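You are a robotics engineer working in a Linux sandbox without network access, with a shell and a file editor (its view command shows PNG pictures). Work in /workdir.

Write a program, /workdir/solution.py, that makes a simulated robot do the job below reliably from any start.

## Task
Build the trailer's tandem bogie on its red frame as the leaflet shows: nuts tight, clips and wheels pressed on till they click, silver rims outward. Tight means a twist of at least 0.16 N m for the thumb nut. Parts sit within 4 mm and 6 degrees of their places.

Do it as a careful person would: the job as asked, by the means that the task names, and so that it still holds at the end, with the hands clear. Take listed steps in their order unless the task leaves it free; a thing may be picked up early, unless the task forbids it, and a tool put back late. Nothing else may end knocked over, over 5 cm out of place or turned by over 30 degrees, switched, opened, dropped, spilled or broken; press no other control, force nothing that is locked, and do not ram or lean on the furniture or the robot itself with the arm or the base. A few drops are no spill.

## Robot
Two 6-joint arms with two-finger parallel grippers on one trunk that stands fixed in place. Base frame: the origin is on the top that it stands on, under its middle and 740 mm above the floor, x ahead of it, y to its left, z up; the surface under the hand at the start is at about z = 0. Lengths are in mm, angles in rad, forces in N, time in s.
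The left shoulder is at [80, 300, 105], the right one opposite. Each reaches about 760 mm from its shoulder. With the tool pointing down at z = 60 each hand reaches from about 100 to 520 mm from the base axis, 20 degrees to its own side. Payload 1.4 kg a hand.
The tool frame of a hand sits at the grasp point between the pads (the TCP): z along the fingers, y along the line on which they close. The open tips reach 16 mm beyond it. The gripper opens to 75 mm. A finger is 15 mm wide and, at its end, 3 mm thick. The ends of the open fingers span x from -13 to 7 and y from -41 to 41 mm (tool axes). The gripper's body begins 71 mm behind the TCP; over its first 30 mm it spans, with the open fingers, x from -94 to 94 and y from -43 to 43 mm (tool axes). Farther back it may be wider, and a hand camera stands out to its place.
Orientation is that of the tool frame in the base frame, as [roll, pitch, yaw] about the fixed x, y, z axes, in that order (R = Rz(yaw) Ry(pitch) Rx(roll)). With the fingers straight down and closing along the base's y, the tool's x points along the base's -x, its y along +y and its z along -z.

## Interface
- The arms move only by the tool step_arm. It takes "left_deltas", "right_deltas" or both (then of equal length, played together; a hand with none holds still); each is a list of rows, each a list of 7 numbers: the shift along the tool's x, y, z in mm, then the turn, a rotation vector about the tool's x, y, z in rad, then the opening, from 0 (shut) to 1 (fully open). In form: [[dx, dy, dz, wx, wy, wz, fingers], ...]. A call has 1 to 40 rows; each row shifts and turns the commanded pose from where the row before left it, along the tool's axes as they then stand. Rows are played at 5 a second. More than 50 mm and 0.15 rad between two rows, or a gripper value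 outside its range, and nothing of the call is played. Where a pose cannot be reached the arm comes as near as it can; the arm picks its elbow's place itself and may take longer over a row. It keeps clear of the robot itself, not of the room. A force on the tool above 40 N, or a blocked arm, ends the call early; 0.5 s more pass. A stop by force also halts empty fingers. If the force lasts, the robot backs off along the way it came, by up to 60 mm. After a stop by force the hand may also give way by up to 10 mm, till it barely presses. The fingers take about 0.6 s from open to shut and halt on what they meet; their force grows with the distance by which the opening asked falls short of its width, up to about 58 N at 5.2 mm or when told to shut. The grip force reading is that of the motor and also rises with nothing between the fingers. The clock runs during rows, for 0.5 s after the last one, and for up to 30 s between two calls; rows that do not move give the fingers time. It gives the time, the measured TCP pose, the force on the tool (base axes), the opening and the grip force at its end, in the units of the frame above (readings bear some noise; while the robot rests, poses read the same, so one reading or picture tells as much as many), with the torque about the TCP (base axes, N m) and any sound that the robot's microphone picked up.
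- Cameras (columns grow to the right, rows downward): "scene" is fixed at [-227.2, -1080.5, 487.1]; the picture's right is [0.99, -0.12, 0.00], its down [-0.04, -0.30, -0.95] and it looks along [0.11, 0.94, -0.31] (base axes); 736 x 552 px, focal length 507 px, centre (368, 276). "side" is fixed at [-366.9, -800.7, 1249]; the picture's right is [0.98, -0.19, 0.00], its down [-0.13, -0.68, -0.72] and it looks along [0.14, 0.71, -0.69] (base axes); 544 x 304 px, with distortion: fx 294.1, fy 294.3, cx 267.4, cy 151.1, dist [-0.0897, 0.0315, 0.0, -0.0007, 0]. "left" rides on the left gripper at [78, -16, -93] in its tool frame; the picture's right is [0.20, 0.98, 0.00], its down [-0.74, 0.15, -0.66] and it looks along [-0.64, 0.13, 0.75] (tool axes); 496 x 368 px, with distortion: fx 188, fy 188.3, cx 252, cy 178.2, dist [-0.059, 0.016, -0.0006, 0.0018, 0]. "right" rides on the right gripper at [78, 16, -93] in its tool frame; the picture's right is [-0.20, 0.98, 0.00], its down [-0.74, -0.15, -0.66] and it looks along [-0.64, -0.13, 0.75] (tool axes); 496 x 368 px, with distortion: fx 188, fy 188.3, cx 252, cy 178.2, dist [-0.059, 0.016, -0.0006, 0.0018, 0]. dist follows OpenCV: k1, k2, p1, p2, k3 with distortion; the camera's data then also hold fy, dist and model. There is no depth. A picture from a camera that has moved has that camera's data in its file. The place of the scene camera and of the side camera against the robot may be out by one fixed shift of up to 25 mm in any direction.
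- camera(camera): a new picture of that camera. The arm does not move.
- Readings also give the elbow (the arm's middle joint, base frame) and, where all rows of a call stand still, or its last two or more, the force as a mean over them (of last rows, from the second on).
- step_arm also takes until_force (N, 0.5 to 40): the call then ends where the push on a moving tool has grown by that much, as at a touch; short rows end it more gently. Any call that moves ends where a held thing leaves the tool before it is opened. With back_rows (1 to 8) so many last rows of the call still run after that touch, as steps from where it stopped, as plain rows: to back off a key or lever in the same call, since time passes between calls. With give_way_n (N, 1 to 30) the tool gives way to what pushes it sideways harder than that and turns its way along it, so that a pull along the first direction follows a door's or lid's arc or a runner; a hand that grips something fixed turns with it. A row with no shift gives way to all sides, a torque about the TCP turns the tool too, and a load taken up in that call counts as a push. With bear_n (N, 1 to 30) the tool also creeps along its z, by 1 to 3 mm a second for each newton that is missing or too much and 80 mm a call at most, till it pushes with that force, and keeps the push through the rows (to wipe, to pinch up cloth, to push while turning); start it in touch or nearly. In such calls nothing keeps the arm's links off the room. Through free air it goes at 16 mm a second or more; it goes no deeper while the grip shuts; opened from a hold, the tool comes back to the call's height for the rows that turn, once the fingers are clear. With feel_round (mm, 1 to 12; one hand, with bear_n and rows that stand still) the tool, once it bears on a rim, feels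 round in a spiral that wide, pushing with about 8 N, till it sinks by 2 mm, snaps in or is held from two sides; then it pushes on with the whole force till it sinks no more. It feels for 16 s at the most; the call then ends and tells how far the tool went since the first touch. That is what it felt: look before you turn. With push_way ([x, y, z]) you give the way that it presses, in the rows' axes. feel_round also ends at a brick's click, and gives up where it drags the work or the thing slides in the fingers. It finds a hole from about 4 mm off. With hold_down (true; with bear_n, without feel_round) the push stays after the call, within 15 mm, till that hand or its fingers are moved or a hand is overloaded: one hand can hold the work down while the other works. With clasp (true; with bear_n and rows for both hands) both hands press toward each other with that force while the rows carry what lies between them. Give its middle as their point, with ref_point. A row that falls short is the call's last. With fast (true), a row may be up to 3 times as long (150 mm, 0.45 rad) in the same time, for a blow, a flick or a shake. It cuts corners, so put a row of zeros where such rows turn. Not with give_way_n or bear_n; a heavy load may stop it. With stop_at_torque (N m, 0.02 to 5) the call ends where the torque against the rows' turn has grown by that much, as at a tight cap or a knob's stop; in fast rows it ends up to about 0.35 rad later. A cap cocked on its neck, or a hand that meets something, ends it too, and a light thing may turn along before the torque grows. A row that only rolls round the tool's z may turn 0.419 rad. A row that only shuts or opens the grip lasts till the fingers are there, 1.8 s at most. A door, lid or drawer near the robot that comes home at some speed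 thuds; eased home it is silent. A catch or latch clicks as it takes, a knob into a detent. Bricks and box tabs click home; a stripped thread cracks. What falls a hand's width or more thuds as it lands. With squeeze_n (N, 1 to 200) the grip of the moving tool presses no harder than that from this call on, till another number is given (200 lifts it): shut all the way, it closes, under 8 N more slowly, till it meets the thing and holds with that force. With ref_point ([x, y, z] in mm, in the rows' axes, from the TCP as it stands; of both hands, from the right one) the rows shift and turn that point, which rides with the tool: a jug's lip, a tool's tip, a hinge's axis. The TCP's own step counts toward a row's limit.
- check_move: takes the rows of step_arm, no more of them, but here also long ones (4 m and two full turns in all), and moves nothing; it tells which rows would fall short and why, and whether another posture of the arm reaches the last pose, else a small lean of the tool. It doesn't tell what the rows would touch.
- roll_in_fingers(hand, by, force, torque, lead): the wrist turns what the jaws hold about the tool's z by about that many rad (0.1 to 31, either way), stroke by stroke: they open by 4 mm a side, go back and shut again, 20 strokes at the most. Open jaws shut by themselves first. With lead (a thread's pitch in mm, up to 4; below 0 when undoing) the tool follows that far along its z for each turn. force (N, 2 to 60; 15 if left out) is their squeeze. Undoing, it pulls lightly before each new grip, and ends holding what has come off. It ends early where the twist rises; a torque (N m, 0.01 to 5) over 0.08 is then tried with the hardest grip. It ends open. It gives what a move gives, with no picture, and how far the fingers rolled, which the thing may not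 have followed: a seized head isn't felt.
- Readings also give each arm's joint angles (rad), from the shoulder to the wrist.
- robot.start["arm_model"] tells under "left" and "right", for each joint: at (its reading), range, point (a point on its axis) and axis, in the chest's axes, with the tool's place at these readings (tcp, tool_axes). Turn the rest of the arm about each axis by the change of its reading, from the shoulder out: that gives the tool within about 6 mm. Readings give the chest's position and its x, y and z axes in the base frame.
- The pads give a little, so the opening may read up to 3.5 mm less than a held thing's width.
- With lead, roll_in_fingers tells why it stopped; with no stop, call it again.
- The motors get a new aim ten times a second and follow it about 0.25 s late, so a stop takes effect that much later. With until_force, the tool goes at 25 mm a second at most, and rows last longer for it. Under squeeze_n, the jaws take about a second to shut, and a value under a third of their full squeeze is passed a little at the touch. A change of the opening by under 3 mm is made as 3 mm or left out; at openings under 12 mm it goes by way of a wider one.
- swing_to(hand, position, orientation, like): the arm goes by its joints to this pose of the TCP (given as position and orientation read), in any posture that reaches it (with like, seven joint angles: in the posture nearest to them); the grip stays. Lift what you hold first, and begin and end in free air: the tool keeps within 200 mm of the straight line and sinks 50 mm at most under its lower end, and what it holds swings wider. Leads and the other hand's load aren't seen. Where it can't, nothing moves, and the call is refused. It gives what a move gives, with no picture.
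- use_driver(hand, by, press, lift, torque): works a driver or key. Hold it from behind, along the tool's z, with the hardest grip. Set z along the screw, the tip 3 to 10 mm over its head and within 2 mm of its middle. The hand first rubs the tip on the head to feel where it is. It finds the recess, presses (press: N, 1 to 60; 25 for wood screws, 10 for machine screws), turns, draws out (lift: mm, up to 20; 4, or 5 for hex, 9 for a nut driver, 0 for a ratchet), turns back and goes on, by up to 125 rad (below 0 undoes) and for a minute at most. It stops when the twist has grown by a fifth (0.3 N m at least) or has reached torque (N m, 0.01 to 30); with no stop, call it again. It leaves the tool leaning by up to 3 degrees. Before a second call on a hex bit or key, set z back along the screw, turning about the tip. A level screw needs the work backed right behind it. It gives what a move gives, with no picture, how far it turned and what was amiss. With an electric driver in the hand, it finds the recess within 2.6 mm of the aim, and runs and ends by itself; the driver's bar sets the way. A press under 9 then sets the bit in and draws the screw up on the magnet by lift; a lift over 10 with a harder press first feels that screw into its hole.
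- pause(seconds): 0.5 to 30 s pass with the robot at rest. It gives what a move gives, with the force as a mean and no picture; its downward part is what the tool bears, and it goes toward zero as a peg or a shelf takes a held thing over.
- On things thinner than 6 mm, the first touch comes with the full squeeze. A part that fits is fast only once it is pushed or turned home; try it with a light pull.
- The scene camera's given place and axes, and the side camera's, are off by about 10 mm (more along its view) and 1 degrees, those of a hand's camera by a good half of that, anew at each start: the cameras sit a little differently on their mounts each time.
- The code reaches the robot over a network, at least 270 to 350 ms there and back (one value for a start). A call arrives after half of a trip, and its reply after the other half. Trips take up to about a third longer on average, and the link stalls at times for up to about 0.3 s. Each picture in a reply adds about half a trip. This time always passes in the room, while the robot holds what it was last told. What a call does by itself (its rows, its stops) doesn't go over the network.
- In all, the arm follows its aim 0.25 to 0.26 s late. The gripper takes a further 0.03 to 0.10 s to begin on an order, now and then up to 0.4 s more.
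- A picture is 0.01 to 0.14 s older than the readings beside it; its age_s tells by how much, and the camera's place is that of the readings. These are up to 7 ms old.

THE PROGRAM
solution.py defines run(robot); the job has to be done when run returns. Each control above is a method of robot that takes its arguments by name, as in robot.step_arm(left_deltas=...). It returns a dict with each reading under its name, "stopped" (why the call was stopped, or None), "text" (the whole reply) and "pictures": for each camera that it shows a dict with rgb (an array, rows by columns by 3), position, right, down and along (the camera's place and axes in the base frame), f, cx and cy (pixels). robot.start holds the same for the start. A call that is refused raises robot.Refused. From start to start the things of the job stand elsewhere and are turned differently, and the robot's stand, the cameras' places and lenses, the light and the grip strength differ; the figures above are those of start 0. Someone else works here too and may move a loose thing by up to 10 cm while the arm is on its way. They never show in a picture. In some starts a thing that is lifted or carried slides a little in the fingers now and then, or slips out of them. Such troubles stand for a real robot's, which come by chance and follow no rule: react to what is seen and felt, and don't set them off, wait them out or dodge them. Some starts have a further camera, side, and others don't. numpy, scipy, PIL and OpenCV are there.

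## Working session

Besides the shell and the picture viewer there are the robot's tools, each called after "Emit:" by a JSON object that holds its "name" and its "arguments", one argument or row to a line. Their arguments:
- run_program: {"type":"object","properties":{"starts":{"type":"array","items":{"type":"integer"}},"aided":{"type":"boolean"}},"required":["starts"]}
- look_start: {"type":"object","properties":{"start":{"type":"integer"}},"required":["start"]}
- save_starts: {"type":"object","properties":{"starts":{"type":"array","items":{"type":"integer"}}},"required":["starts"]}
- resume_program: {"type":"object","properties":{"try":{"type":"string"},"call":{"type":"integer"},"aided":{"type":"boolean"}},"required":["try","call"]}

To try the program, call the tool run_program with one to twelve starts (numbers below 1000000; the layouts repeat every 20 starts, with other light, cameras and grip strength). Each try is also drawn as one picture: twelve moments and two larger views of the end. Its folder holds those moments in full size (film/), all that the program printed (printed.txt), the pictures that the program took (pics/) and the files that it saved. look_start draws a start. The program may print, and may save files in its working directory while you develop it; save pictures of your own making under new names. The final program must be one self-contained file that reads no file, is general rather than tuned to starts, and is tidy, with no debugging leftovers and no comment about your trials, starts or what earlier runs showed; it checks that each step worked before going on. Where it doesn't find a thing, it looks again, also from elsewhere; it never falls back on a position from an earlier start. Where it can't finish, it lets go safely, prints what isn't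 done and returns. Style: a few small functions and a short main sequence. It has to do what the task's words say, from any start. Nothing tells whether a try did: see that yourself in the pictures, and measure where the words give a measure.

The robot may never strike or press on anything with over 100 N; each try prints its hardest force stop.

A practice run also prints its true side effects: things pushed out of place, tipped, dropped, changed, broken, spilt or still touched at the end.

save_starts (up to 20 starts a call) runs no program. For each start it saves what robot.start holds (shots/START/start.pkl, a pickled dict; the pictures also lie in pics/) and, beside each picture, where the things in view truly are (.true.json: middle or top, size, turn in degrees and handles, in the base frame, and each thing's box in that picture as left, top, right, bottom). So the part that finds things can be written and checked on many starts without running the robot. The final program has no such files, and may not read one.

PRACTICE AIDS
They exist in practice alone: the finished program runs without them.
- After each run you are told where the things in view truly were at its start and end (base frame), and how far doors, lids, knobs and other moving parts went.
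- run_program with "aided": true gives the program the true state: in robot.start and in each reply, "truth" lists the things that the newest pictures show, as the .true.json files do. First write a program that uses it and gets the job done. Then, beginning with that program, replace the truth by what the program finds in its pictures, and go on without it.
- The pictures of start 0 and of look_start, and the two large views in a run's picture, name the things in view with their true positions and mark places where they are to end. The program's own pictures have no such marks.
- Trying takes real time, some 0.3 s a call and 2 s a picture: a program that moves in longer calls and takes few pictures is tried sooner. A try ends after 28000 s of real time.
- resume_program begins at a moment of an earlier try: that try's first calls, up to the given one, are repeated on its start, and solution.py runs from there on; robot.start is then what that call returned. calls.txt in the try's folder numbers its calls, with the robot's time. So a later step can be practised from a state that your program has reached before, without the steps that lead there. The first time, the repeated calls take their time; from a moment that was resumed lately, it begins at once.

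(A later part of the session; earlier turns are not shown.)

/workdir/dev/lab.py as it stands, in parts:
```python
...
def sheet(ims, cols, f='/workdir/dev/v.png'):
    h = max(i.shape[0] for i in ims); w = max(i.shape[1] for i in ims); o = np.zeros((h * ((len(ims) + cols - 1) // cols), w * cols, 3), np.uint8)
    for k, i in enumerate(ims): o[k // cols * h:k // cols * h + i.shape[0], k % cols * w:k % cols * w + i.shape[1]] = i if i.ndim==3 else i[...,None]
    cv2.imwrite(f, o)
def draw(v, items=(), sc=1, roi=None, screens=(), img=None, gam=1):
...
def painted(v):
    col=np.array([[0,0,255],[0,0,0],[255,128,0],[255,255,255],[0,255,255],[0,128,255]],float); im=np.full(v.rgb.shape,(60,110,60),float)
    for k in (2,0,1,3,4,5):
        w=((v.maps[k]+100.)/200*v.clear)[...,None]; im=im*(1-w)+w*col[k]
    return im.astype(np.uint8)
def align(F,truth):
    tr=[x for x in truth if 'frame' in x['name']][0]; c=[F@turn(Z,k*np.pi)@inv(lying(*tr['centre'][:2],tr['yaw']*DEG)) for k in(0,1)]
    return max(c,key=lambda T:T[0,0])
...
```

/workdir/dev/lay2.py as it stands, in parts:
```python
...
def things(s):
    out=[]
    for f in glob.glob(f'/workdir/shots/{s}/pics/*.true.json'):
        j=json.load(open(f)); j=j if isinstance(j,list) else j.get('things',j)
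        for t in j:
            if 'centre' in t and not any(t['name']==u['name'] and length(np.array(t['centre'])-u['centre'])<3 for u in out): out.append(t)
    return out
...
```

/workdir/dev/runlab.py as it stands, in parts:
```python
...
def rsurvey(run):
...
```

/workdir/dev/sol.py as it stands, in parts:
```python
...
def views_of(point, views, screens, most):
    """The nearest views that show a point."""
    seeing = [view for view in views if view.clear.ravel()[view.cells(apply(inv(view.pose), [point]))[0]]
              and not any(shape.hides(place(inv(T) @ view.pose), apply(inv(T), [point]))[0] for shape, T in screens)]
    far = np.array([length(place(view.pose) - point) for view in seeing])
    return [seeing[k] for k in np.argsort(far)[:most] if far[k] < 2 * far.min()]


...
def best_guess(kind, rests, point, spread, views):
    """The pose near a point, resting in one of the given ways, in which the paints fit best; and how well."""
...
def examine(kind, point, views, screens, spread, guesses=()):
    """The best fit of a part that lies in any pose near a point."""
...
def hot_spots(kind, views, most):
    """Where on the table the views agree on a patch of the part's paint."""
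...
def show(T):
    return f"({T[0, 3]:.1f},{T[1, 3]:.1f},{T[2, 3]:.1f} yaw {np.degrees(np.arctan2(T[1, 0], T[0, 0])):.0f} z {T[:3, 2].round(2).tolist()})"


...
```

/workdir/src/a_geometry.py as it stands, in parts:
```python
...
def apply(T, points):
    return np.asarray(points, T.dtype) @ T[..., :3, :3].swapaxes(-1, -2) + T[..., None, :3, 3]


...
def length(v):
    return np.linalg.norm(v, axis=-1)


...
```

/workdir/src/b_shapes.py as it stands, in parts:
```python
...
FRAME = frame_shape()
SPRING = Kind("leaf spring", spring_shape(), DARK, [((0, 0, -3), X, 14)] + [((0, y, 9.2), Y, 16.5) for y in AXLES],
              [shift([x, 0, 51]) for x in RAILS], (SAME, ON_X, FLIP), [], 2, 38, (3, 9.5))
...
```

View /workdir/dev/v.png

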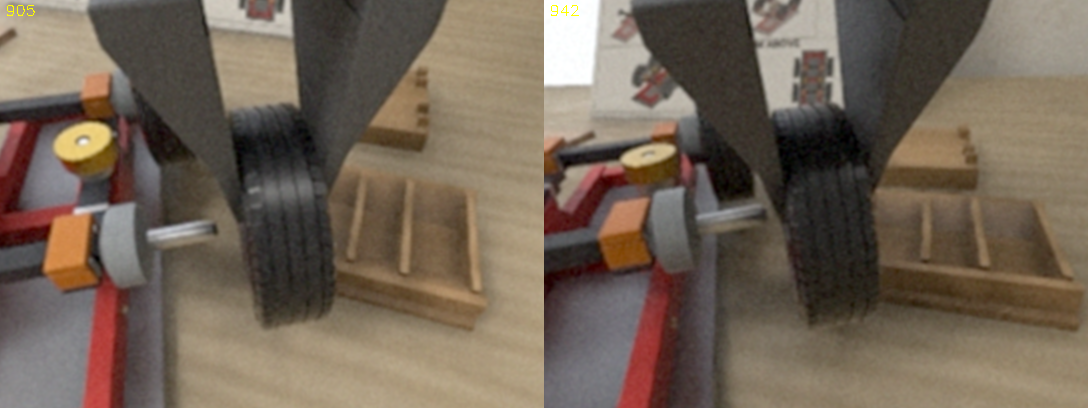

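```bash
cd /workdir/dev; export OMP_NUM_THREADS=1; python - <<'E'
from lay2 import *
from runlab import *
for s in range(20):
    T=things(s)
    for t in T:
        if 'cradle' in t['name']: print(s,t['centre'],t['yaw'],[(u['centre']) for u in T if 'trailer wheel' in u['name'] and length(np.array(u['centre'])-t['centre'])<70])
A,V,F,truth=rsurvey('033_start6'); M=align(F,truth); sp=[t for t in truth if t['name']=='leaf spring']; print(sp)
p=apply(M,[t['centre'] for t in sp]); p=p[p[:,1].argmin()]; print(p)
print(hot_spots(SPRING,V,30).round()[:,:2].tolist())
S=views_of(p,V,[(FRAME,F)],6); f=examine(SPRING,p,S,[(FRAME,F)],13); print(show(f.pose),f.quality, best_guess(SPRING,SPRING.rests,p,30,S)[1])
sheet([draw(v,[(SPRING.shape,f.pose)],sc=2,roi=(170,130),gam=.7) for v in S[:3]]+[draw(v,[(SPRING.shape,f.pose)],sc=2,roi=(170,130),img=painted(v)) for v in S[:3]],3)
E
```

```text
1 [290.0, -339.0, 11.0] -113.0 [[301.0, -313.0, 50.0], [279.0, -366.0, 50.0]]
5 [315.0, 260.0, 11.0] -95.0 [[318.0, 289.0, 50.0], [313.0, 231.0, 50.0]]
10 [288.0, -283.0, 11.0] -65.0 [[276.0, -256.0, 50.0], [300.0, -309.0, 50.0]]
16 [372.0, 225.0, 11.0] -84.0 [[370.0, 254.0, 50.0], [375.0, 196.0, 50.0]]
[{'name': 'leaf spring', 'centre': [639.0, 328.0, 15.0], 'size': [14.0, 128.0, 22.0], 'yaw': 83.0, 'tilt': 55, 'foot_top_z': [-4.0, 35.0]}, {'name': 'leaf spring', 'centre': [463.0, 96.0, 20.0], 'size': [14.0, 128.0, 22.0], 'yaw': -48.0, 'tilt': 22, 'foot_top_z': [-9.0, 49.0]}]
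[462.29  97.87  20.  ]
[[642.0, 336.0], [458.0, 92.0], [50.0, -8.0], [322.0, 584.0], [382.0, 584.0], [482.0, -376.0], [90.0, -224.0], [498.0, -296.0], [434.0, -364.0], [86.0, 220.0], [90.0, -372.0], [294.0, 212.0], [450.0, -284.0], [278.0, -352.0], [466.0, 636.0], [254.0, -296.0], [178.0, -172.0], [518.0, 636.0], [546.0, -524.0], [378.0, -540.0], [614.0, 48.0], [162.0, -96.0], [298.0, -16.0], [86.0, 288.0], [606.0, -148.0], [326.0, -76.0], [86.0, 372.0], [190.0, 560.0], [286.0, -532.0], [82.0, 484.0]]
(465.2,99.3,19.0 yaw -46 z [-0.33, -0.06, 0.94]) 0.6574201038714518 0.5721300492684046
```

View /workdir/dev/v.png

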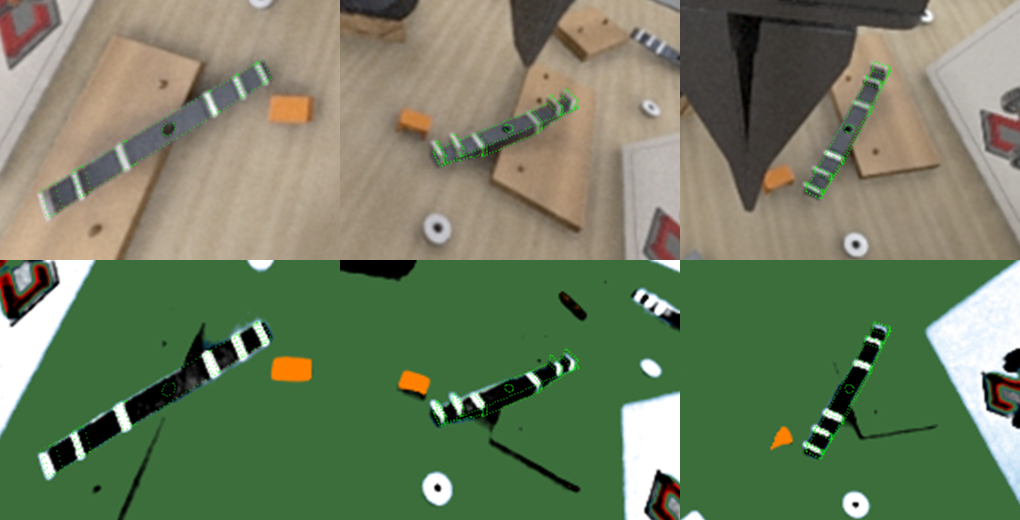

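```bash
cd /workdir && wc -l src/* && cat src/a_geometry.py src/b_shapes.py
```

```text
  124 src/a_geometry.py
  216 src/b_shapes.py
  209 src/c_vision.py
  118 src/d_calibration.py
  150 src/e_finding.py
   77 src/f_heights.py
  160 src/g_motion.py
   93 src/h_bench.py
  209 src/i_planning.py
  360 src/j_steps.py
 1716 total
"""Builds the trailer's tandem bogie: springs, washers, thumb nuts, axles, clips, wheels.

Both hand cameras survey the table and calibrate the arms on the red frame. Every part is
found by fitting its shape to pictures, gripped in a way that both its pick and its seat allow
(by way of a free spot on the table if need be), put on, and checked in a picture.
Lengths are in mm, angles in rad; a pose is a 4 x 4 matrix, and most functions take stacks.
"""
import itertools
from collections import namedtuple
from contextlib import contextmanager, suppress
from copy import copy
from functools import cache

import cv2
import numpy as np
from scipy.ndimage import gaussian_filter1d
from scipy.optimize import least_squares, linear_sum_assignment
from scipy.spatial import ConvexHull
from scipy.spatial.transform import Rotation

RNG = np.random.default_rng(0)
DEG = np.pi / 180
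X, Y, Z = np.eye(3)


# ---------------------------------------------------------------- poses and kinematics

def shift(p):
    p = np.asarray(p, float)
    T = np.zeros(p.shape[:-1] + (4, 4)) + np.eye(4)
    T[..., :3, 3] = p
    return T


def twist(x):
    """The pose of a shift and a rotation vector, given as six numbers."""
    x = np.asarray(x, float)
    T = shift(x[..., :3])
    T[..., :3, :3] = Rotation.from_rotvec(x[..., 3:].reshape(-1, 3)).as_matrix().reshape(x.shape[:-1] + (3, 3))
    return T


def untwist(T):
    w = Rotation.from_matrix(T[..., :3, :3].reshape(-1, 3, 3)).as_rotvec()
    return np.concatenate([T[..., :3, 3], w.reshape(T.shape[:-2] + (3,))], -1)


def turn(axis, angle):
    """The turn about X, Y or Z."""
    k = int(np.argmax(axis))
    i, j = (k + 1) % 3, (k + 2) % 3
    T = np.zeros(np.shape(angle) + (4, 4)) + np.eye(4)
    T[..., i, i] = T[..., j, j] = np.cos(angle)
    T[..., j, i] = np.sin(angle)
    T[..., i, j] = -T[..., j, i]
    return T


def inv(T):
    out = np.zeros(T.shape) + np.eye(4)
    out[..., :3, :3] = T[..., :3, :3].swapaxes(-1, -2)
    out[..., :3, 3:] = -out[..., :3, :3] @ T[..., :3, 3:]
    return out


def apply(T, points):
    return np.asarray(points, T.dtype) @ T[..., :3, :3].swapaxes(-1, -2) + T[..., None, :3, 3]


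def place(T):
    return T[..., :3, 3]


def length(v):
    return np.linalg.norm(v, axis=-1)


def unit(v):
    return v / (length(v)[..., None] + 1e-12)


def to_segment(points, a, b):
    along = (((points - a) * (b - a)).sum(-1) / ((b - a) ** 2).sum(-1)).clip(0, 1)
    return length(points - a - along[..., None] * (b - a))


JOINT_AXES = Z, Y, Y, Y, X, Z
LINKS = shift([[0, 0, 0], [20, 0, 0], [0, 0, 264], [-60, 0, 245], [0, 0, 74], [0, 0, 0]])
TOOL = shift([44, 0, 166.3])
LOWER = np.array([-2.5, -1.536, .4, -1.536, -1.536, -2.059])
UPPER = np.array([2.5, 2.059, 3.054, 1.536, 1.536, 2.059])


def chain(q):
    """The poses of the six joints and of the tool, from the shoulder."""
    poses = [np.eye(4)]
    for k, axis in enumerate(JOINT_AXES):
        poses.append(poses[-1] @ LINKS[k] @ turn(axis, q[..., k]))
    return poses[1:] + [poses[-1] @ TOOL]


def forward(q):
    return chain(q)[-1]


def inverse(T):
    """The joint angles for a tool pose given from the shoulder; NaN where it is too far."""
    wrist = place(T @ inv(TOOL))
    pan = np.arctan2(wrist[..., 1], wrist[..., 0])
    M = turn(Z, -pan) @ T
    roll, pitch = -np.arcsin(np.clip(M[..., 1, 2], -1, 1)), np.arctan2(M[..., 0, 2], M[..., 2, 2]) % (2 * np.pi)
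    M = turn(X, -roll) @ turn(Y, -pitch) @ M
    out, up = length(wrist[..., :2]) - 20 - 74 * np.sin(pitch), wrist[..., 2] - 74 * np.cos(pitch)
    upper, fore = 264, np.hypot(60, 245)
    cosine = (out ** 2 + up ** 2 - upper ** 2 - fore ** 2) / (2 * upper * fore)
    bend = np.arccos(np.where(abs(cosine) < 1, cosine, np.nan))
    lift = np.arctan2(out, up) - np.arctan2(fore * np.sin(bend), upper + fore * np.cos(bend))
    elbow = bend + np.arctan2(60, 245)
    return np.stack([pan, lift, elbow, pitch - lift - elbow, roll, np.arctan2(M[..., 1, 0], M[..., 0, 0])], -1)


def leeway(q):
    """How far the joints are from their nearest limit; negative where out of reach."""
    return np.nan_to_num(np.minimum(q - LOWER, UPPER - q).min(-1), nan=-1)
# ---------------------------------------------------------------- shapes

RED, DARK, GREY, LIGHT, BRASS, ORANGE, ANY, GROOVE = range(8)


def box(x, y, z):
    return np.array(list(itertools.product(x, y, z)), float)


def lathe(*rings, sides=32):
    """The corners of a round body about z, from its (radius, z) rings."""
    a = np.arange(sides) * 2 * np.pi / sides
    return np.concatenate([np.c_[r * np.cos(a), r * np.sin(a), 0 * a + z] for r, z in rings])


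class Shape:
    """A body of convex (corners, paint) solids, with points along its edges and on its faces."""

    def __init__(self, *solids):
        self.members = [(self, np.eye(4))]
        self.hulls = [ConvexHull(corners) for corners, _ in solids]
        self.paints = np.array([paint for _, paint in solids])
        planes = [np.unique(hull.equations.round(5), axis=0) for hull in self.hulls]
        self.planes = np.array([np.resize(p, (max(map(len, planes)), 4)) for p in planes], np.float32)
        self.corners = np.concatenate([hull.points for hull in self.hulls])
        self.radius = length(self.corners).max()
        self.grain = np.sqrt(sum(hull.area for hull in self.hulls) / 500)
        self.edges = self.edge_points(np.clip(self.radius / 25, 1.5, 3))

    def outside(self, points, owner):
        """Which points of the owners' surfaces are neither buried in another solid nor a mere seam."""
        gap = (self.planes[..., :3] @ points.T.astype(np.float32) + self.planes[..., 3:]).max(1)
        gap[owner, np.arange(len(owner))] = 1
        return (gap > np.where(self.paints[:, None] == self.paints[owner], .02, -.02)).all(0)

    def edge_points(self, step):
        """Rows of: point, direction times length, the normals of the two faces, paint."""
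        rows = []
        for k, hull in enumerate(self.hulls):
            for f, j in np.argwhere(hull.neighbors > np.arange(len(hull.neighbors))[:, None]):
                first, second = hull.equations[[f, hull.neighbors[f, j]], :3]
                if first @ second < .9999:
                    a, b = hull.points[np.delete(hull.simplices[f], j)]
                    n = max(1, round(length(b - a) / step))
                    rows += [[*(a + (b - a) * (i + .5) / n), *(b - a) / n, *first, *second, k] for i in range(n)]
        rows = np.array(rows)
        rows = rows[self.outside(rows[:, :3], rows[:, 12].astype(int))]
        rows[:, 12] = self.paints[rows[:, 12].astype(int)]
        return rows

    @cache
    def skin(self, count=9000):
        """Points spread over the faces, and their paints."""
        triangles = np.concatenate([hull.points[hull.simplices] for hull in self.hulls])
        owner = np.repeat(np.arange(len(self.hulls)), [len(hull.simplices) for hull in self.hulls])
        area = np.cumsum(length(np.cross(triangles[:, 1] - triangles[:, 0], triangles[:, 2] - triangles[:, 0])))
        k = np.arange(count) + .5
        which = np.searchsorted(area, k / count * area[-1])
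        a, b = np.sqrt(k * .7548777 % 1), k * .5698403 % 1
        points = (np.c_[1 - a, a * (1 - b), a * b][..., None] * triangles[which]).sum(1)
        keep = self.outside(points, owner[which])
        return points[keep], self.paints[owner[which][keep]]

    def depth(self, points):
        """How deep points lie within the body; negative outside."""
        gaps = self.planes[..., :3] @ points.reshape(-1, 3).T.astype(np.float32) + self.planes[..., 3:]
        return -gaps.max(1).min(0).reshape(points.shape[:-1])

    def hides(self, eye, points, slack=.15):
        """Which points the body hides from the eye."""
        hidden = to_segment(np.zeros(3), eye, points) < self.radius + 3
        points = points[hidden]
        gap = self.planes[..., :3] @ points.T.astype(np.float32) + self.planes[..., 3:] + np.float32(slack)
        slope = self.planes[..., :3] @ (eye - points).T.astype(np.float32)
        entering = slope < -1e-4
        t = -gap / np.where(entering, slope, np.maximum(slope, 1e-4))
        hidden[hidden] = (np.where(entering, t, 0).max(1).clip(0) < np.where(entering, 1, t).min(1)).any(0)
        return hidden


class Assembly:
    """Shapes at fixed poses to one another, to be fitted as one."""

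    def __init__(self, members):
        self.members = members
        self.edges = np.concatenate([shape.edges for shape, _ in members])
        poses = np.concatenate([np.broadcast_to(T, (len(shape.edges), 4, 4)) for shape, T in members])
        self.edges[:, :12] = (self.edges[:, :12].reshape(-1, 4, 3) @ poses[:, :3, :3].swapaxes(1, 2)).reshape(-1, 12)
        self.edges[:, :3] += place(poses)

    def hides(self, eye, points, slack):
        return np.any([shape.hides(apply(inv(T), [eye])[0], apply(inv(T), points), slack) for shape, T in self.members], 0)


def frame_shape():
    solids = [(box((-55, 55), (-125, 125), (0, 8)), GREY)]
    solids += [(box((-34, 34), (y - 5.9, y + 5.9), (8, 23.5)), RED) for y in (-105.5, 0, 105.5)]
    for x in (-34, 34):
        solids += [(box((x - 4.9, x + 4.9), (-115, 115), (8, 25.8)), RED),
                   (np.r_[box((x - 10, x + 10), (-34, 34), [25.8]), box((x - 10, x + 10), (-20, 20), [40])], RED),
                   (lathe((3, 40), (3, 69.2), sides=16) + x * X, ANY)]
        solids += [(box((x + 8 * s, x + 10 * s), (-20, 20), (40, 46.2)), RED) for s in (-1, 1)]
    return Shape(*solids)


def spring_shape():
    leaves = (27.5, -11, -7), (37, -7, -4), (48, -4, -1), (64, -1, 1)
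    solids = [(box((-7, 7), (-y, y), z), DARK) for y, *z in leaves] + [(lathe((3.6, .9), (3.6, 1.05), sides=16), DARK)]
    for s in (-1, 1):
        solids.append((box((-7.3, 7.3), (24 * s, 27.5 * s), (-11, 1.3)), LIGHT))
        solids += [(np.r_[box((-7, 7), (5.75 * e, 8.25 * e), (1, 9)), box((-7, 7), (7.2 * e, 8.25 * e), [11.4])]
                    + 52.4 * s * Y, LIGHT) for e in (-1, 1)]
    return Shape(*solids)


def ring_shape(radius, half, hole, side, face):
    solids = [(lathe((radius, .05 - half), (radius, half - .05)), side)]
    for s in (-1, 1):
        solids += [(lathe((radius, s * (half - .1)), (radius, s * half)), face),
                   (lathe((hole, s * (half - .1)), (hole, s * (half + .3)), sides=16), DARK)]
    return Shape(*solids)


def axle_shape():
    solids = [(box((-4.8, 4.8), (-4.8, 4.8), (-43, 43)), DARK)]
    for s in (-1, 1):
        solids += [(lathe((7, 43 * s), (16, 46 * s), (16, 59 * s)), LIGHT),
                   (lathe((3, 59 * s), (3, 86 * s), sides=12), GREY)]
    return Shape(*solids)


def clip_shape():
    legs = [(box((-7, 7), (9 * s, 12 * s), (-7.5, 4.5)), ORANGE) for s in (-1, 1)]
    return Shape((box((-7, 7), (-12, 12), (4.5, 7.5)), ORANGE), *legs)


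def wheel_shape(*offsets):
    solids = [(lathe((34, -13), (39.6, -12.3), (43, -9), (43, 9), (39.6, 12.3), (34, 13), sides=40), DARK),
              (lathe((21, 12), (21, 13.3)), ANY), (lathe((21, -12), (21, -13.3)), ANY)]
    shape = Shape(*[(corners + z * Z, paint) for z in offsets for corners, paint in solids])
    grooves = lathe(*[(43, z + 5.1 * k) for z in offsets for k in (-1.5, -.5, .5, 1.5)], sides=135)
    out = grooves * [1, 1, 0] / 43
    shape.edges = np.r_[shape.edges, np.c_[grooves, 2 * np.cross(Z, out), out, out, np.full(len(out), GROOVE)]]
    return shape


FINGER_RINGS = (16, 7, -4.4, 0, 2.8), (-11, 7.1, -28.5, .8, 7.5), (-56, 7, -68, 3.75, 26.5)
FINGER = np.array([box(x, (inner, outer), [z]) for z, *x, inner, outer in FINGER_RINGS])
FINGER_POINTS = np.concatenate([box((-1, 2, 4.5), (0, 2.8), [16]),
                                *np.linspace(FINGER[0], FINGER[1], 7), *np.linspace(FINGER[1], FINGER[2], 5)[1:]])
BODY_POINTS = np.concatenate([box(np.linspace(-94, 94, 9), np.linspace(-43, 43, 5), [-71]),
                              box((-94, 100), (-40, -20, 0, 20, 40), [-115]),
                              lathe((40, -166), (40, -240), sides=8) - 44 * X])
PAD = np.array([1, 0, 12])
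WIDEST = 75


def finger_points(opening):
    """Points on both fingers in the tool frame, for each opening."""
    one = FINGER_POINTS + np.multiply.outer(opening, Y / 2)[..., None, :]
    return np.concatenate([one, one * [1, -1, 1]], -2)


@cache
def hand_shape(opening):
    """The fingers in the tool frame, with the edges that stand free of the gripper's body."""
    shape = Shape(*[((np.concatenate(FINGER[k:k + 2]) + opening / 2 * Y) * [1, s, 1], DARK) for k in (0, 1) for s in (-1, 1)])
    shape.edges = shape.edges[shape.edges[:, 2] > -42]
    return shape


class Kind:
    """One sort of part, about its own middle.

    A grip is (point between the pads, closing axis, width); the hand may come from any side of that axis,
    and the first grip is the one to mount it with. A part comes to its seat from "entry" mm away. "play" is how
    far the hand may stay above its planned height in picking, and how far the part may stop short of its seat."""

    def __init__(self, name, shape, paint, grips, seats, rests, flips, turns, entry, play):
        self.name, self.shape, self.paint, self.entry, self.play = name, shape, paint, entry, play
        self.seats, self.rests, self.round = np.array(seats), np.array(rests), turns > 2
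        self.symmetries = np.concatenate([turn(Z, np.arange(turns) * 2 * np.pi / turns) @ F for F in (SAME, *flips)])
        self.across = grips[0][1]
        self.widths = np.array([width for *_, width in grips for _ in (1, -1)], float)
        around = turn(Y, np.arange(APPROACHES) * 2 * np.pi / APPROACHES) @ shift(-PAD)
        self.grips = np.array([shift(point) @ ONTO[np.argmax(axis)] @ side @ around
                               for point, axis, _ in grips for side in (SAME, turn(Z, np.pi))])
        fingers = apply(self.grips, finger_points(self.widths + 2)[:, None])
        self.usable = (shape.depth(fingers) < 0).all(-1)


SAME, FLIP, ON_X, ON_Y = np.eye(4), turn(X, np.pi), turn(Y, -np.pi / 2), turn(X, np.pi / 2)
ONTO = turn(Z, np.pi / 2), SAME, ON_Y
APPROACHES = 36
RAILS, AXLES, AXLE_HEIGHT = (-34, 34), (-52.4, 52.4), 57

FRAME = frame_shape()
SPRING = Kind("leaf spring", spring_shape(), DARK, [((0, 0, -3), X, 14)] + [((0, y, 9.2), Y, 16.5) for y in AXLES],
              [shift([x, 0, 51]) for x in RAILS], (SAME, ON_X, FLIP), [], 2, 38, (3, 9.5))
WASHER = Kind("washer", ring_shape(9, 4, 3.5, ANY, LIGHT), LIGHT, [((0, 0, 0), Y, 18)],
              [shift([x, 0, 56]) for x in RAILS], (SAME, ON_Y), [FLIP], 24, 27, (4, 6))
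NUT = Kind("thumb nut", ring_shape(12.5, 5.4, 3.3, BRASS, BRASS), BRASS, [((0, 0, 0), Y, 25)],
           [shift([x, 0, 65.5]) for x in RAILS], (SAME, ON_Y), [FLIP], 24, 18, (4, 6))
AXLE = Kind("axle", axle_shape(), DARK, [((0, 0, 0), X, 10)],
            [shift([0, y, AXLE_HEIGHT]) @ turn(Z, np.pi / 2) @ ON_Y for y in AXLES], [ON_Y], [FLIP], 4, 21, (4, 4))
CLIP = Kind("clip", clip_shape(), ORANGE, [((0, 0, 1), Y, 24), ((0, 0, 1), X, 14)],
            [shift([x, y, 60]) for x in RAILS for y in AXLES], (SAME, ON_X, ON_Y, FLIP), [], 2, 19, (4, 8.6))
WHEEL = Kind("wheel", wheel_shape(0), DARK, [((0, 25, 0), Z, 26)],
             [shift([72 * s, y, AXLE_HEIGHT]) @ turn(Z, s * np.pi / 2) @ ON_Y for s in (-1, 1) for y in AXLES],
             (ON_Y, SAME), [], 18, 38, (4, 8))
SPRING.usable[2:] &= SPRING.grips[2:, :, 2, 2] < .3
WHEEL.usable &= WHEEL.grips[..., 1, 2] < -.8
KINDS = SPRING, WASHER, NUT, AXLE, CLIP, WHEEL
CRADLED = -28.7, 28.7
PAIR = copy(WHEEL)
PAIR.shape, PAIR.rests = wheel_shape(*CRADLED), WHEEL.rests[:1]
```

```bash
cd /workdir && cat src/c_vision.py src/d_calibration.py
```

```text
# ---------------------------------------------------------------- pictures and shape fitting

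def ramp(x, low, high):
    return np.clip((x - low) / (high - low), 0, 1)


def sample(image, uv, kind=cv2.INTER_CUBIC):
    return cv2.remap(image, uv.astype(np.float32), None, kind)


class View:
    """An undistorted picture of a hand camera, with how much each pixel looks like each paint."""
    SIZE = 544, 408

    def __init__(self, arm, picture, q, opening):
        self.arm, self.q, self.opening = arm, q, round(opening, 1)
        self.f, self.centre = picture["f"], np.array(self.SIZE) / 2
        K = [[self.f, 0, picture["cx"] - .5], [0, picture.get("fy", self.f), picture["cy"] - .5], [0, 0, 1]]
        plain = [[self.f, 0, self.centre[0]], [0, self.f, self.centre[1]], [0, 0, 1]]
        uv = cv2.initUndistortRectifyMap(np.array(K), np.array(picture.get("dist", np.zeros(5)), float), None,
                                         np.array(plain), self.SIZE, cv2.CV_32FC2)[0]
        self.rgb = sample(np.ascontiguousarray(picture["rgb"]), uv)
        self.inside = ((uv > 2) & (uv < np.array(picture["rgb"].shape[1::-1]) - 3)).all(-1)
        self.inside[[0, -1]] = self.inside[:, [0, -1]] = False
        self.develop()

    def develop(self):
        """Takes over the arm's calibration."""
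        self.pose = self.arm.tool(self.q) @ self.arm.mount
        bodies = [hull.points for hull in hand_shape(self.opening).hulls] + GRIPPER_BODY
        self.clear = self.inside & ~self.cover([apply(inv(self.arm.mount), body) for body in bodies], 2)
        self.read_paints()

    def cover(self, bodies, grow):
        """The pixels behind convex bodies that are given in the camera's frame."""
        mask = np.zeros(self.SIZE[::-1], np.uint8)
        for corners in bodies:
            cv2.fillConvexPoly(mask, cv2.convexHull(self.pixels(corners).round().astype(np.int32)), 1)
        return cv2.dilate(mask, np.ones((2 * grow + 1,) * 2)) > 0

    def read_paints(self):
        """Maps from -100 (unlike a paint) to 100, and of how tan the wood is; 0 where the picture doesn't tell."""
        log = np.log(cv2.GaussianBlur(self.rgb, (0, 0), .7).astype(np.float32) + 6)
        tones = np.stack([log[..., 1], log[..., 0] - log[..., 1], log[..., 1] - log[..., 2]])
        wood = self.clear & (abs(tones[1] - .17) < .13) & (abs(tones[2] - .34) < .2)
        if wood.sum() > 5000:
            self.arm.wood.append(np.median(tones[:, wood], 1))
        usual = np.r_[self.arm.wood[-1][0], np.median(self.arm.wood, 0)[1:] - [.14, .25]].astype(np.float32)
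        light, warm, yellow = tones - usual[:, None, None]
        tan, hue = (warm + yellow) / 2, warm / yellow.clip(.1)
        grey = ramp(tan, .14, .06)
        hole = ramp(cv2.morphologyEx(light, cv2.MORPH_BLACKHAT, np.ones((13, 13))), .4, .8) * ramp(light, -.2, -.6)
        dark = np.max([grey * ramp(light, -.15, -.45), ramp(light, -1, -1.4) * ramp(tan, .35, .2), hole], 0)
        maps = np.stack([ramp(warm, .45, .75) * ramp(hue, 1.8, 2.8),
                         dark,
                         grey,
                         grey * ramp(light, -.6, -.3),
                         ramp(yellow, .5, .8) * ramp(hue, .52, .42),
                         ramp(warm, .35, .5) * ramp(yellow, .45, .65) * ramp(hue, .42, .52)])
        self.maps = (maps * 200 - 100).astype(np.int8) * self.clear
        self.tan = np.where(self.clear & (tan > .11) & (tan < .45) & (light > -1.1), tan * 500, 0).astype(np.uint8)

    def pixels(self, points):
        """Where points given in the camera's frame show."""
        return points[..., :2] * (self.f / np.maximum(points[..., 2:], 5)) + self.centre.astype(points.dtype)

    def cells(self, points):
        """The flat indices of those pixels; the picture's border for what is out of view."""
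        u, v = np.moveaxis((self.pixels(points) + .5).astype(np.int32), -1, 0)
        return v.clip(0, self.SIZE[1] - 1) * self.SIZE[0] + u.clip(0, self.SIZE[0] - 1)


GRIPPER_BODY = [box((-75, -12), (-46, 46), (-150, -54))]


def sphere_points(n):
    z = 1 - (2 * np.arange(n) + 1) / n
    a = np.arange(n) * np.pi * (3 - 5 ** .5)
    return np.c_[np.sqrt(1 - z * z) * np.cos(a), np.sqrt(1 - z * z) * np.sin(a), z]


SIGHTS = sphere_points(400)
INNER, OUTER = 130, 70


@cache
def templates(shape):
    """For each line of sight: points that show the shape's paints, then points just around it."""
    points, paints = shape.skin()
    cell = shape.grain / 2
    size = int(2 * shape.radius / cell) + 12
    out = []
    for sight in SIGHTS:
        across = unit(np.cross(sight, [.6, .8, 0]))
        axes = np.array([across, np.cross(sight, across), sight])
        order = np.argsort(points @ sight)
        ij = (points[order] @ axes[:2].T / cell + size / 2).astype(int)
        front = np.full((size, size), -1, np.float32)
        front[ij[:, 0], ij[:, 1]] = order
        body = cv2.morphologyEx((front >= 0).astype(np.uint8), cv2.MORPH_CLOSE, np.ones((2, 2))) | (front >= 0)
        front[paints[front.astype(int)] == ANY] = -1
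        near = cv2.dilate(front, np.ones((7, 7)))
        inner, outer = front[front >= 0].astype(int), np.argwhere((near >= 0) & (body == 0))
        inner = inner[np.argsort(paints[inner], kind="stable")]
        weight = np.cumsum(np.bincount(paints[inner])[paints[inner]] ** -.45)
        inner = inner[np.searchsorted(weight, (np.arange(INNER) + .5) / INNER * weight[-1])]
        outer = outer[np.linspace(0, len(outer) - 1, OUTER).astype(int)]
        beside = near[outer[:, 0], outer[:, 1]].astype(int)
        around = np.c_[(outer + .5 - size / 2) * cell, points[beside] @ sight] @ axes
        out.append(np.c_[np.r_[points[inner], around], paints[np.r_[inner, beside]]])
    out = np.array(out, np.float32)
    return out[..., :3].copy(), out[..., 3].astype(np.int32) * np.prod(View.SIZE, dtype=np.int32)


def likeness(shape, poses, views):
    """For each pose, the sum over the views of how well the paints fit: 1 for a perfect one."""
    weights = np.r_[np.full(INNER, .005 / INNER), np.full(OUTER, -.005 / OUTER)].astype(np.float32)
    total = 0
    for view, (member, offset) in itertools.product(views, shape.members):
        points, layers = templates(member)
        M = (inv(view.pose) @ poses @ offset).astype(np.float32)
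        sight = (place(inv(M)) @ SIGHTS.T).argmax(-1)
        total = total + view.maps.ravel()[layers[sight] + view.cells(apply(M, points[sight]))] @ weights * member.grain
    return total / sum(member.grain for member, _ in shape.members)


def nudge(T, x):
    """A pose shifted, and turned about its own origin, by six numbers in the outer frame's axes."""
    return shift(place(T)) @ twist(x) @ shift(-place(T)) @ T


def climb(shape, T, views, spread, rounds=7, count=120):
    """The pose near T with the best likeness, by a cloud of poses that draws together."""
    mean, root = np.zeros(6), np.diag(spread)
    for _ in range(rounds):
        x = mean + RNG.standard_normal((count, len(root))) @ root
        best = x[np.argsort(-likeness(shape, nudge(T, x), views))[:count // 8]]
        root = np.linalg.qr(np.r_[(best - best.mean(0)) * np.sqrt(.75 / len(best)), root * .5], "r")
        mean = best.mean(0)
    return nudge(T, mean)


def outline(shape, T, view, screens):
    """The shape's visible edge points: place in the camera's frame, pixel, outward normal, weight."""
    M = inv(view.pose) @ T
    eye, e = place(inv(M)), shape.edges
    sight = unit(eye - e[:, :3])
    first, second = (e[:, 6:9] * sight).sum(1), (e[:, 9:12] * sight).sum(1)
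    rim = first * second < 0
    crease = ((e[:, 6:9] * e[:, 9:12]).sum(1) < .6) & (np.minimum(first, second) > .1)
    groove = (e[:, 12] == GROOVE) & (first > .3) & (length(eye - e[:, :3]) < 150)
    keep = (rim | crease | groove) & view.clear.ravel()[view.cells(apply(M, e[:, :3]))]
    for other, pose in [(shape, T), *screens]:
        A = inv(pose)
        keep[keep] = ~other.hides(place(A @ view.pose), apply(A @ T, e[keep, :3]), .15 if pose is T else -.5)
    e = e[keep]
    points = apply(M, e[:, :3])
    uv = view.pixels(points)
    along, out = (view.pixels(points + d @ M[:3, :3].T * .01) - uv for d in (e[:, 3:6], e[:, 6:9] + e[:, 9:12]))
    normal = unit(along[:, ::-1] * [-1, 1])
    normal *= np.where((normal * out).sum(1) < 0, -1, 1)[:, None]
    return points, uv, normal, np.minimum(length(along) * 100, 3), e[:, 12].astype(int), rim[keep]


def edge_offsets(view, uv, normal, paint, rim, reach):
    """How far along its normal the likeliest edge in the picture lies from each point, and how clear it is."""
    s = np.arange(-reach - 1.5, reach + 1.6, .5)
    at = uv[:, None] + s[:, None] * normal[:, None]
    side = (normal[:, ::-1] * [-.7, .7])[:, None]
    image = view.rgb.astype(np.float32)
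    colour = sample(image, at) + sample(image, at + side) + sample(image, at - side)
    slope = length(colour[:, 3:] - colour[:, :-3]) / 4.5
    dip = gaussian_filter1d(colour[:, 1:-2] + colour[:, 2:-1], 1.6, axis=1, order=2).sum(-1).clip(0)
    slope = np.where((paint == GROOVE)[:, None], dip / 2, slope)
    s = (s[4:-1] + s[1:-4]) / 2
    before, here, after = slope[:, :-2], slope[:, 1:-1], slope[:, 2:]
    merit = np.sqrt(here) * (here > before) * (here >= after) * np.exp(-(s / reach) ** 2)
    u, v = np.moveaxis((at + .5).astype(int), -1, 0)
    fits = view.maps[paint.clip(0, ANY - 1)[:, None], v.clip(0, view.SIZE[1] - 1), u.clip(0, view.SIZE[0] - 1)]
    within, beyond = fits[:, :-5] / 200 + .5, fits[:, 5:] / 200 + .5
    merit *= np.where((paint >= ANY)[:, None], 1, (.3 + within) * np.where(rim[:, None], 1.4 - beyond, 1))
    pick = np.arange(len(uv)), merit.argmax(1)
    a, b, c = before[pick], here[pick], after[pick]
    return s[pick[1]] + .25 * (a - c) / np.minimum(a - 2 * b + c, -1e-6), ramp(b, 2, 10) * (merit[pick] > 0)


def edge_terms(shape, T, view, reach, screens=()):
    """The normal equations for a nudge of T towards the picture's edges; edge length found, and expected."""
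    points, uv, normal, weight, paint, rim = outline(shape, T, view, screens)
    if len(uv) < 6:
        return np.zeros((6, 6)), np.zeros(6), 0, 0
    offset, clearness = edge_offsets(view, uv, normal, paint, rim, reach)
    pull = np.c_[normal, -(normal * points[:, :2]).sum(1) / points[:, 2]] * view.f / points[:, 2:] @ view.pose[:3, :3].T
    J = np.c_[pull, np.cross(apply(view.pose, points) - place(T), pull)]
    w = weight * clearness / (1 + (4 * offset / reach) ** 2) ** 2
    return J.T @ (J * w[:, None]), J.T @ (w * offset), weight @ (clearness * np.exp(-(offset / 1.2) ** 2)), weight.sum()


def refine(sightings, T, doubt, expected=None, reaches=(5, 4, 3, 2, 2), screens=()):
    """Fits a pose to the edges in (shape, view) pairs, loosely held at the expected pose by its six doubts.

    Returns the pose, the share of the edges that was found, and what the pictures alone tell of the pose."""
    expected = T if expected is None else expected
    for reach in reaches:
        H, g, found, total = map(sum, zip(*[edge_terms(shape, T, view, reach, screens) for shape, view in sightings]))
        back = np.r_[place(expected) - place(T), untwist(expected @ inv(T))[3:]]
        hold = 1 / (np.square(doubt) + back ** 2 / 4)
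        T = nudge(T, np.linalg.solve(H + np.diag(hold), g + hold * back))
    return T, found / max(total, 10), H
# ---------------------------------------------------------------- calibration

class Mechanism:
    """Where an arm and its camera truly are, for the joint angles that its readings mean."""

    def __init__(self, side):
        self.side, self.sign = side, 1 if side == "left" else -1
        self.shoulder = shift([60, 300 * self.sign, 105])
        self.mount = shift([78, -16 * self.sign, -93]) @ turn(Z, (90 - 11.7 * self.sign) * DEG) @ turn(X, -41.08 * DEG)
        self.pan, self.wood = None, [np.array([4.8, .14, .25])]
        self.adjust(np.zeros(12))

    def adjust(self, errors):
        """Takes the errors of the six joints' zeros and of the shoulder's pose."""
        self.errors, self.base = errors, self.shoulder @ twist(errors[6:])

    def tool(self, q):
        return self.base @ forward(q + self.errors[:6])

    def joints(self, T):
        return inverse(inv(self.base) @ T) - self.errors[:6]

    def read_joints(self, reply):
        """The joint angles as the motors read them, and less the play of the first joint and the sag of the wrist."""
        T = shift(reply[self.side + "_position"])
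        T[:3, :3] = Rotation.from_euler("xyz", reply[self.side + "_orientation"]).as_matrix()
        q = inverse(inv(self.shoulder) @ T)
        self.pan = q[0] if self.pan is None else np.clip(self.pan, q[0] - .11 * DEG, q[0] + .11 * DEG)
        pitch = q[1:4].sum()
        sag = np.array([0, 0, .65 * np.sin(pitch), .3 * np.sin(q[4]) * np.cos(pitch), 0]) * DEG
        return q, np.r_[self.pan, q[1:] + sag]


def doubts(shifts, degrees):
    return np.r_[np.broadcast_to(shifts, 3), np.broadcast_to(degrees, 3) * DEG]


def measure_fingers(arm, views):
    """The tool's pose as the camera sees it by the fingers, and what the pictures tell of it."""
    for view in views:
        view.pose, view.clear = np.eye(4), view.inside
        view.read_paints()
    sightings = [(hand_shape(view.opening), view) for view in views]
    starts = shift(box(*[np.arange(-10, 11, 5)] * 2, (-8, 0, 8))) @ inv(arm.mount)
    fits = [refine(sightings[:3], T, doubts(20, .1), reaches=(8, 8, 5, 3)) for T in starts]
    T, _, H = refine(sightings, max(fits, key=lambda fit: fit[1])[0], doubts(20, 1), reaches=(4, 3, 2, 2, 2))
    return T, H


def difference(A, B):
    """The nudge that takes the pose B to A."""
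    return np.concatenate([place(A) - place(B), untwist(A @ inv(B))[..., 3:]], -1)


def whitener(H, floor):
    """Scales a pose's error by how well a fit with these normal equations, or at best the floor, knows it."""
    spread = np.linalg.inv(H + np.eye(6) * 1e-6) * 1.5 + np.diag(np.square(floor))
    return np.linalg.inv(np.linalg.cholesky(spread))


def solve_arms(arms, fingers, fits, frame):
    """Adjusts the arms and their cameras until the fits of the frame agree; returns the frame's pose."""
    nominal = [Mechanism(arm.side).mount for arm in arms]
    limits = np.tile(np.r_[np.full(6, 2.5 * DEG), doubts(6, .8), doubts(6, .6)], len(arms))
    groups = [[(view.q, inv(view.pose) @ T, T, whitener(H, doubts(.3, .1)), view.pose)
               for view, T, H in fits if view.arm is arm] for arm in arms]

    def residuals(x):
        pose = nudge(frame, [x[0], x[1], 0, 0, 0, x[2]])
        out = [x[3:] / limits]
        for arm, own, mount, (tips, H), group in zip(arms, x[3:].reshape(-1, 18), nominal, fingers, groups):
            arm.adjust(own[:12])
            arm.mount = mount @ twist(own[12:])
            out.append(whitener(H * .05, doubts(.1, .05)) @ difference(inv(arm.mount), tips))
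            if group:
                q, _, T, W, camera = map(np.array, zip(*group))
                miss = (W @ difference(camera @ inv(arm.tool(q) @ arm.mount) @ pose, T)[..., None])[..., 0]
                out.append((miss / (1 + (miss ** 2).sum(1, keepdims=True) / 15) ** .35).ravel())
        return np.concatenate(out)

    start = np.concatenate([np.zeros(3)] + [np.r_[a.errors, untwist(inv(m) @ a.mount)] for a, m in zip(arms, nominal)])
    x = least_squares(residuals, start, x_scale=np.r_[5, 5, .02, limits], max_nfev=25).x
    residuals(x)
    return nudge(frame, [x[0], x[1], 0, 0, 0, x[2]])


def lying(x, y, yaw, z=0):
    return shift(np.stack(np.broadcast_arrays(x, y, z), -1)) @ turn(Z, yaw)


def find_frame(views):
    """The frame's rough pose on the table."""
    x, y, yaw = box(np.arange(130, 540, 15), np.arange(-240, 200, 15), np.arange(0, 180, 12) * DEG).T
    poses = lying(x, y, yaw)
    best = np.argsort(-likeness(FRAME, poses, views[::2]))[:3]
    found = np.array([climb(FRAME, T, views, doubts((10, 10, 0), (0, 0, 6)), 4, 64) for T in poses[best]])
    return found[likeness(FRAME, found, views).argmax()]


def calibrate(arms, views):
    """Calibrates both arms from their views of their own fingers and of the frame; returns the frame's pose."""
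    fingers = [measure_fingers(arm, [view for view in views if view.arm is arm]) for arm in arms]
    for arm, (tips, _) in zip(arms, fingers):
        arm.mount = inv(tips)
    for view in views:
        view.develop()
    frame = find_frame(views)
    for spread in (doubts(20, 4), doubts(6, 1), None):
        fits = []
        for view in views:
            T = frame if spread is None else climb(FRAME, frame, [view], spread, 9)
            T, share, H = refine([(FRAME, view)], T, doubts(10, 3), reaches=(5, 4, 3, 2, 2))
            if share > .4 and likeness(FRAME, T[None], [view])[0] > .15:
                fits.append((view, T, H))
        frame = solve_arms(arms, fingers, fits, frame)
        for view in views:
            view.develop()
    return frame
```

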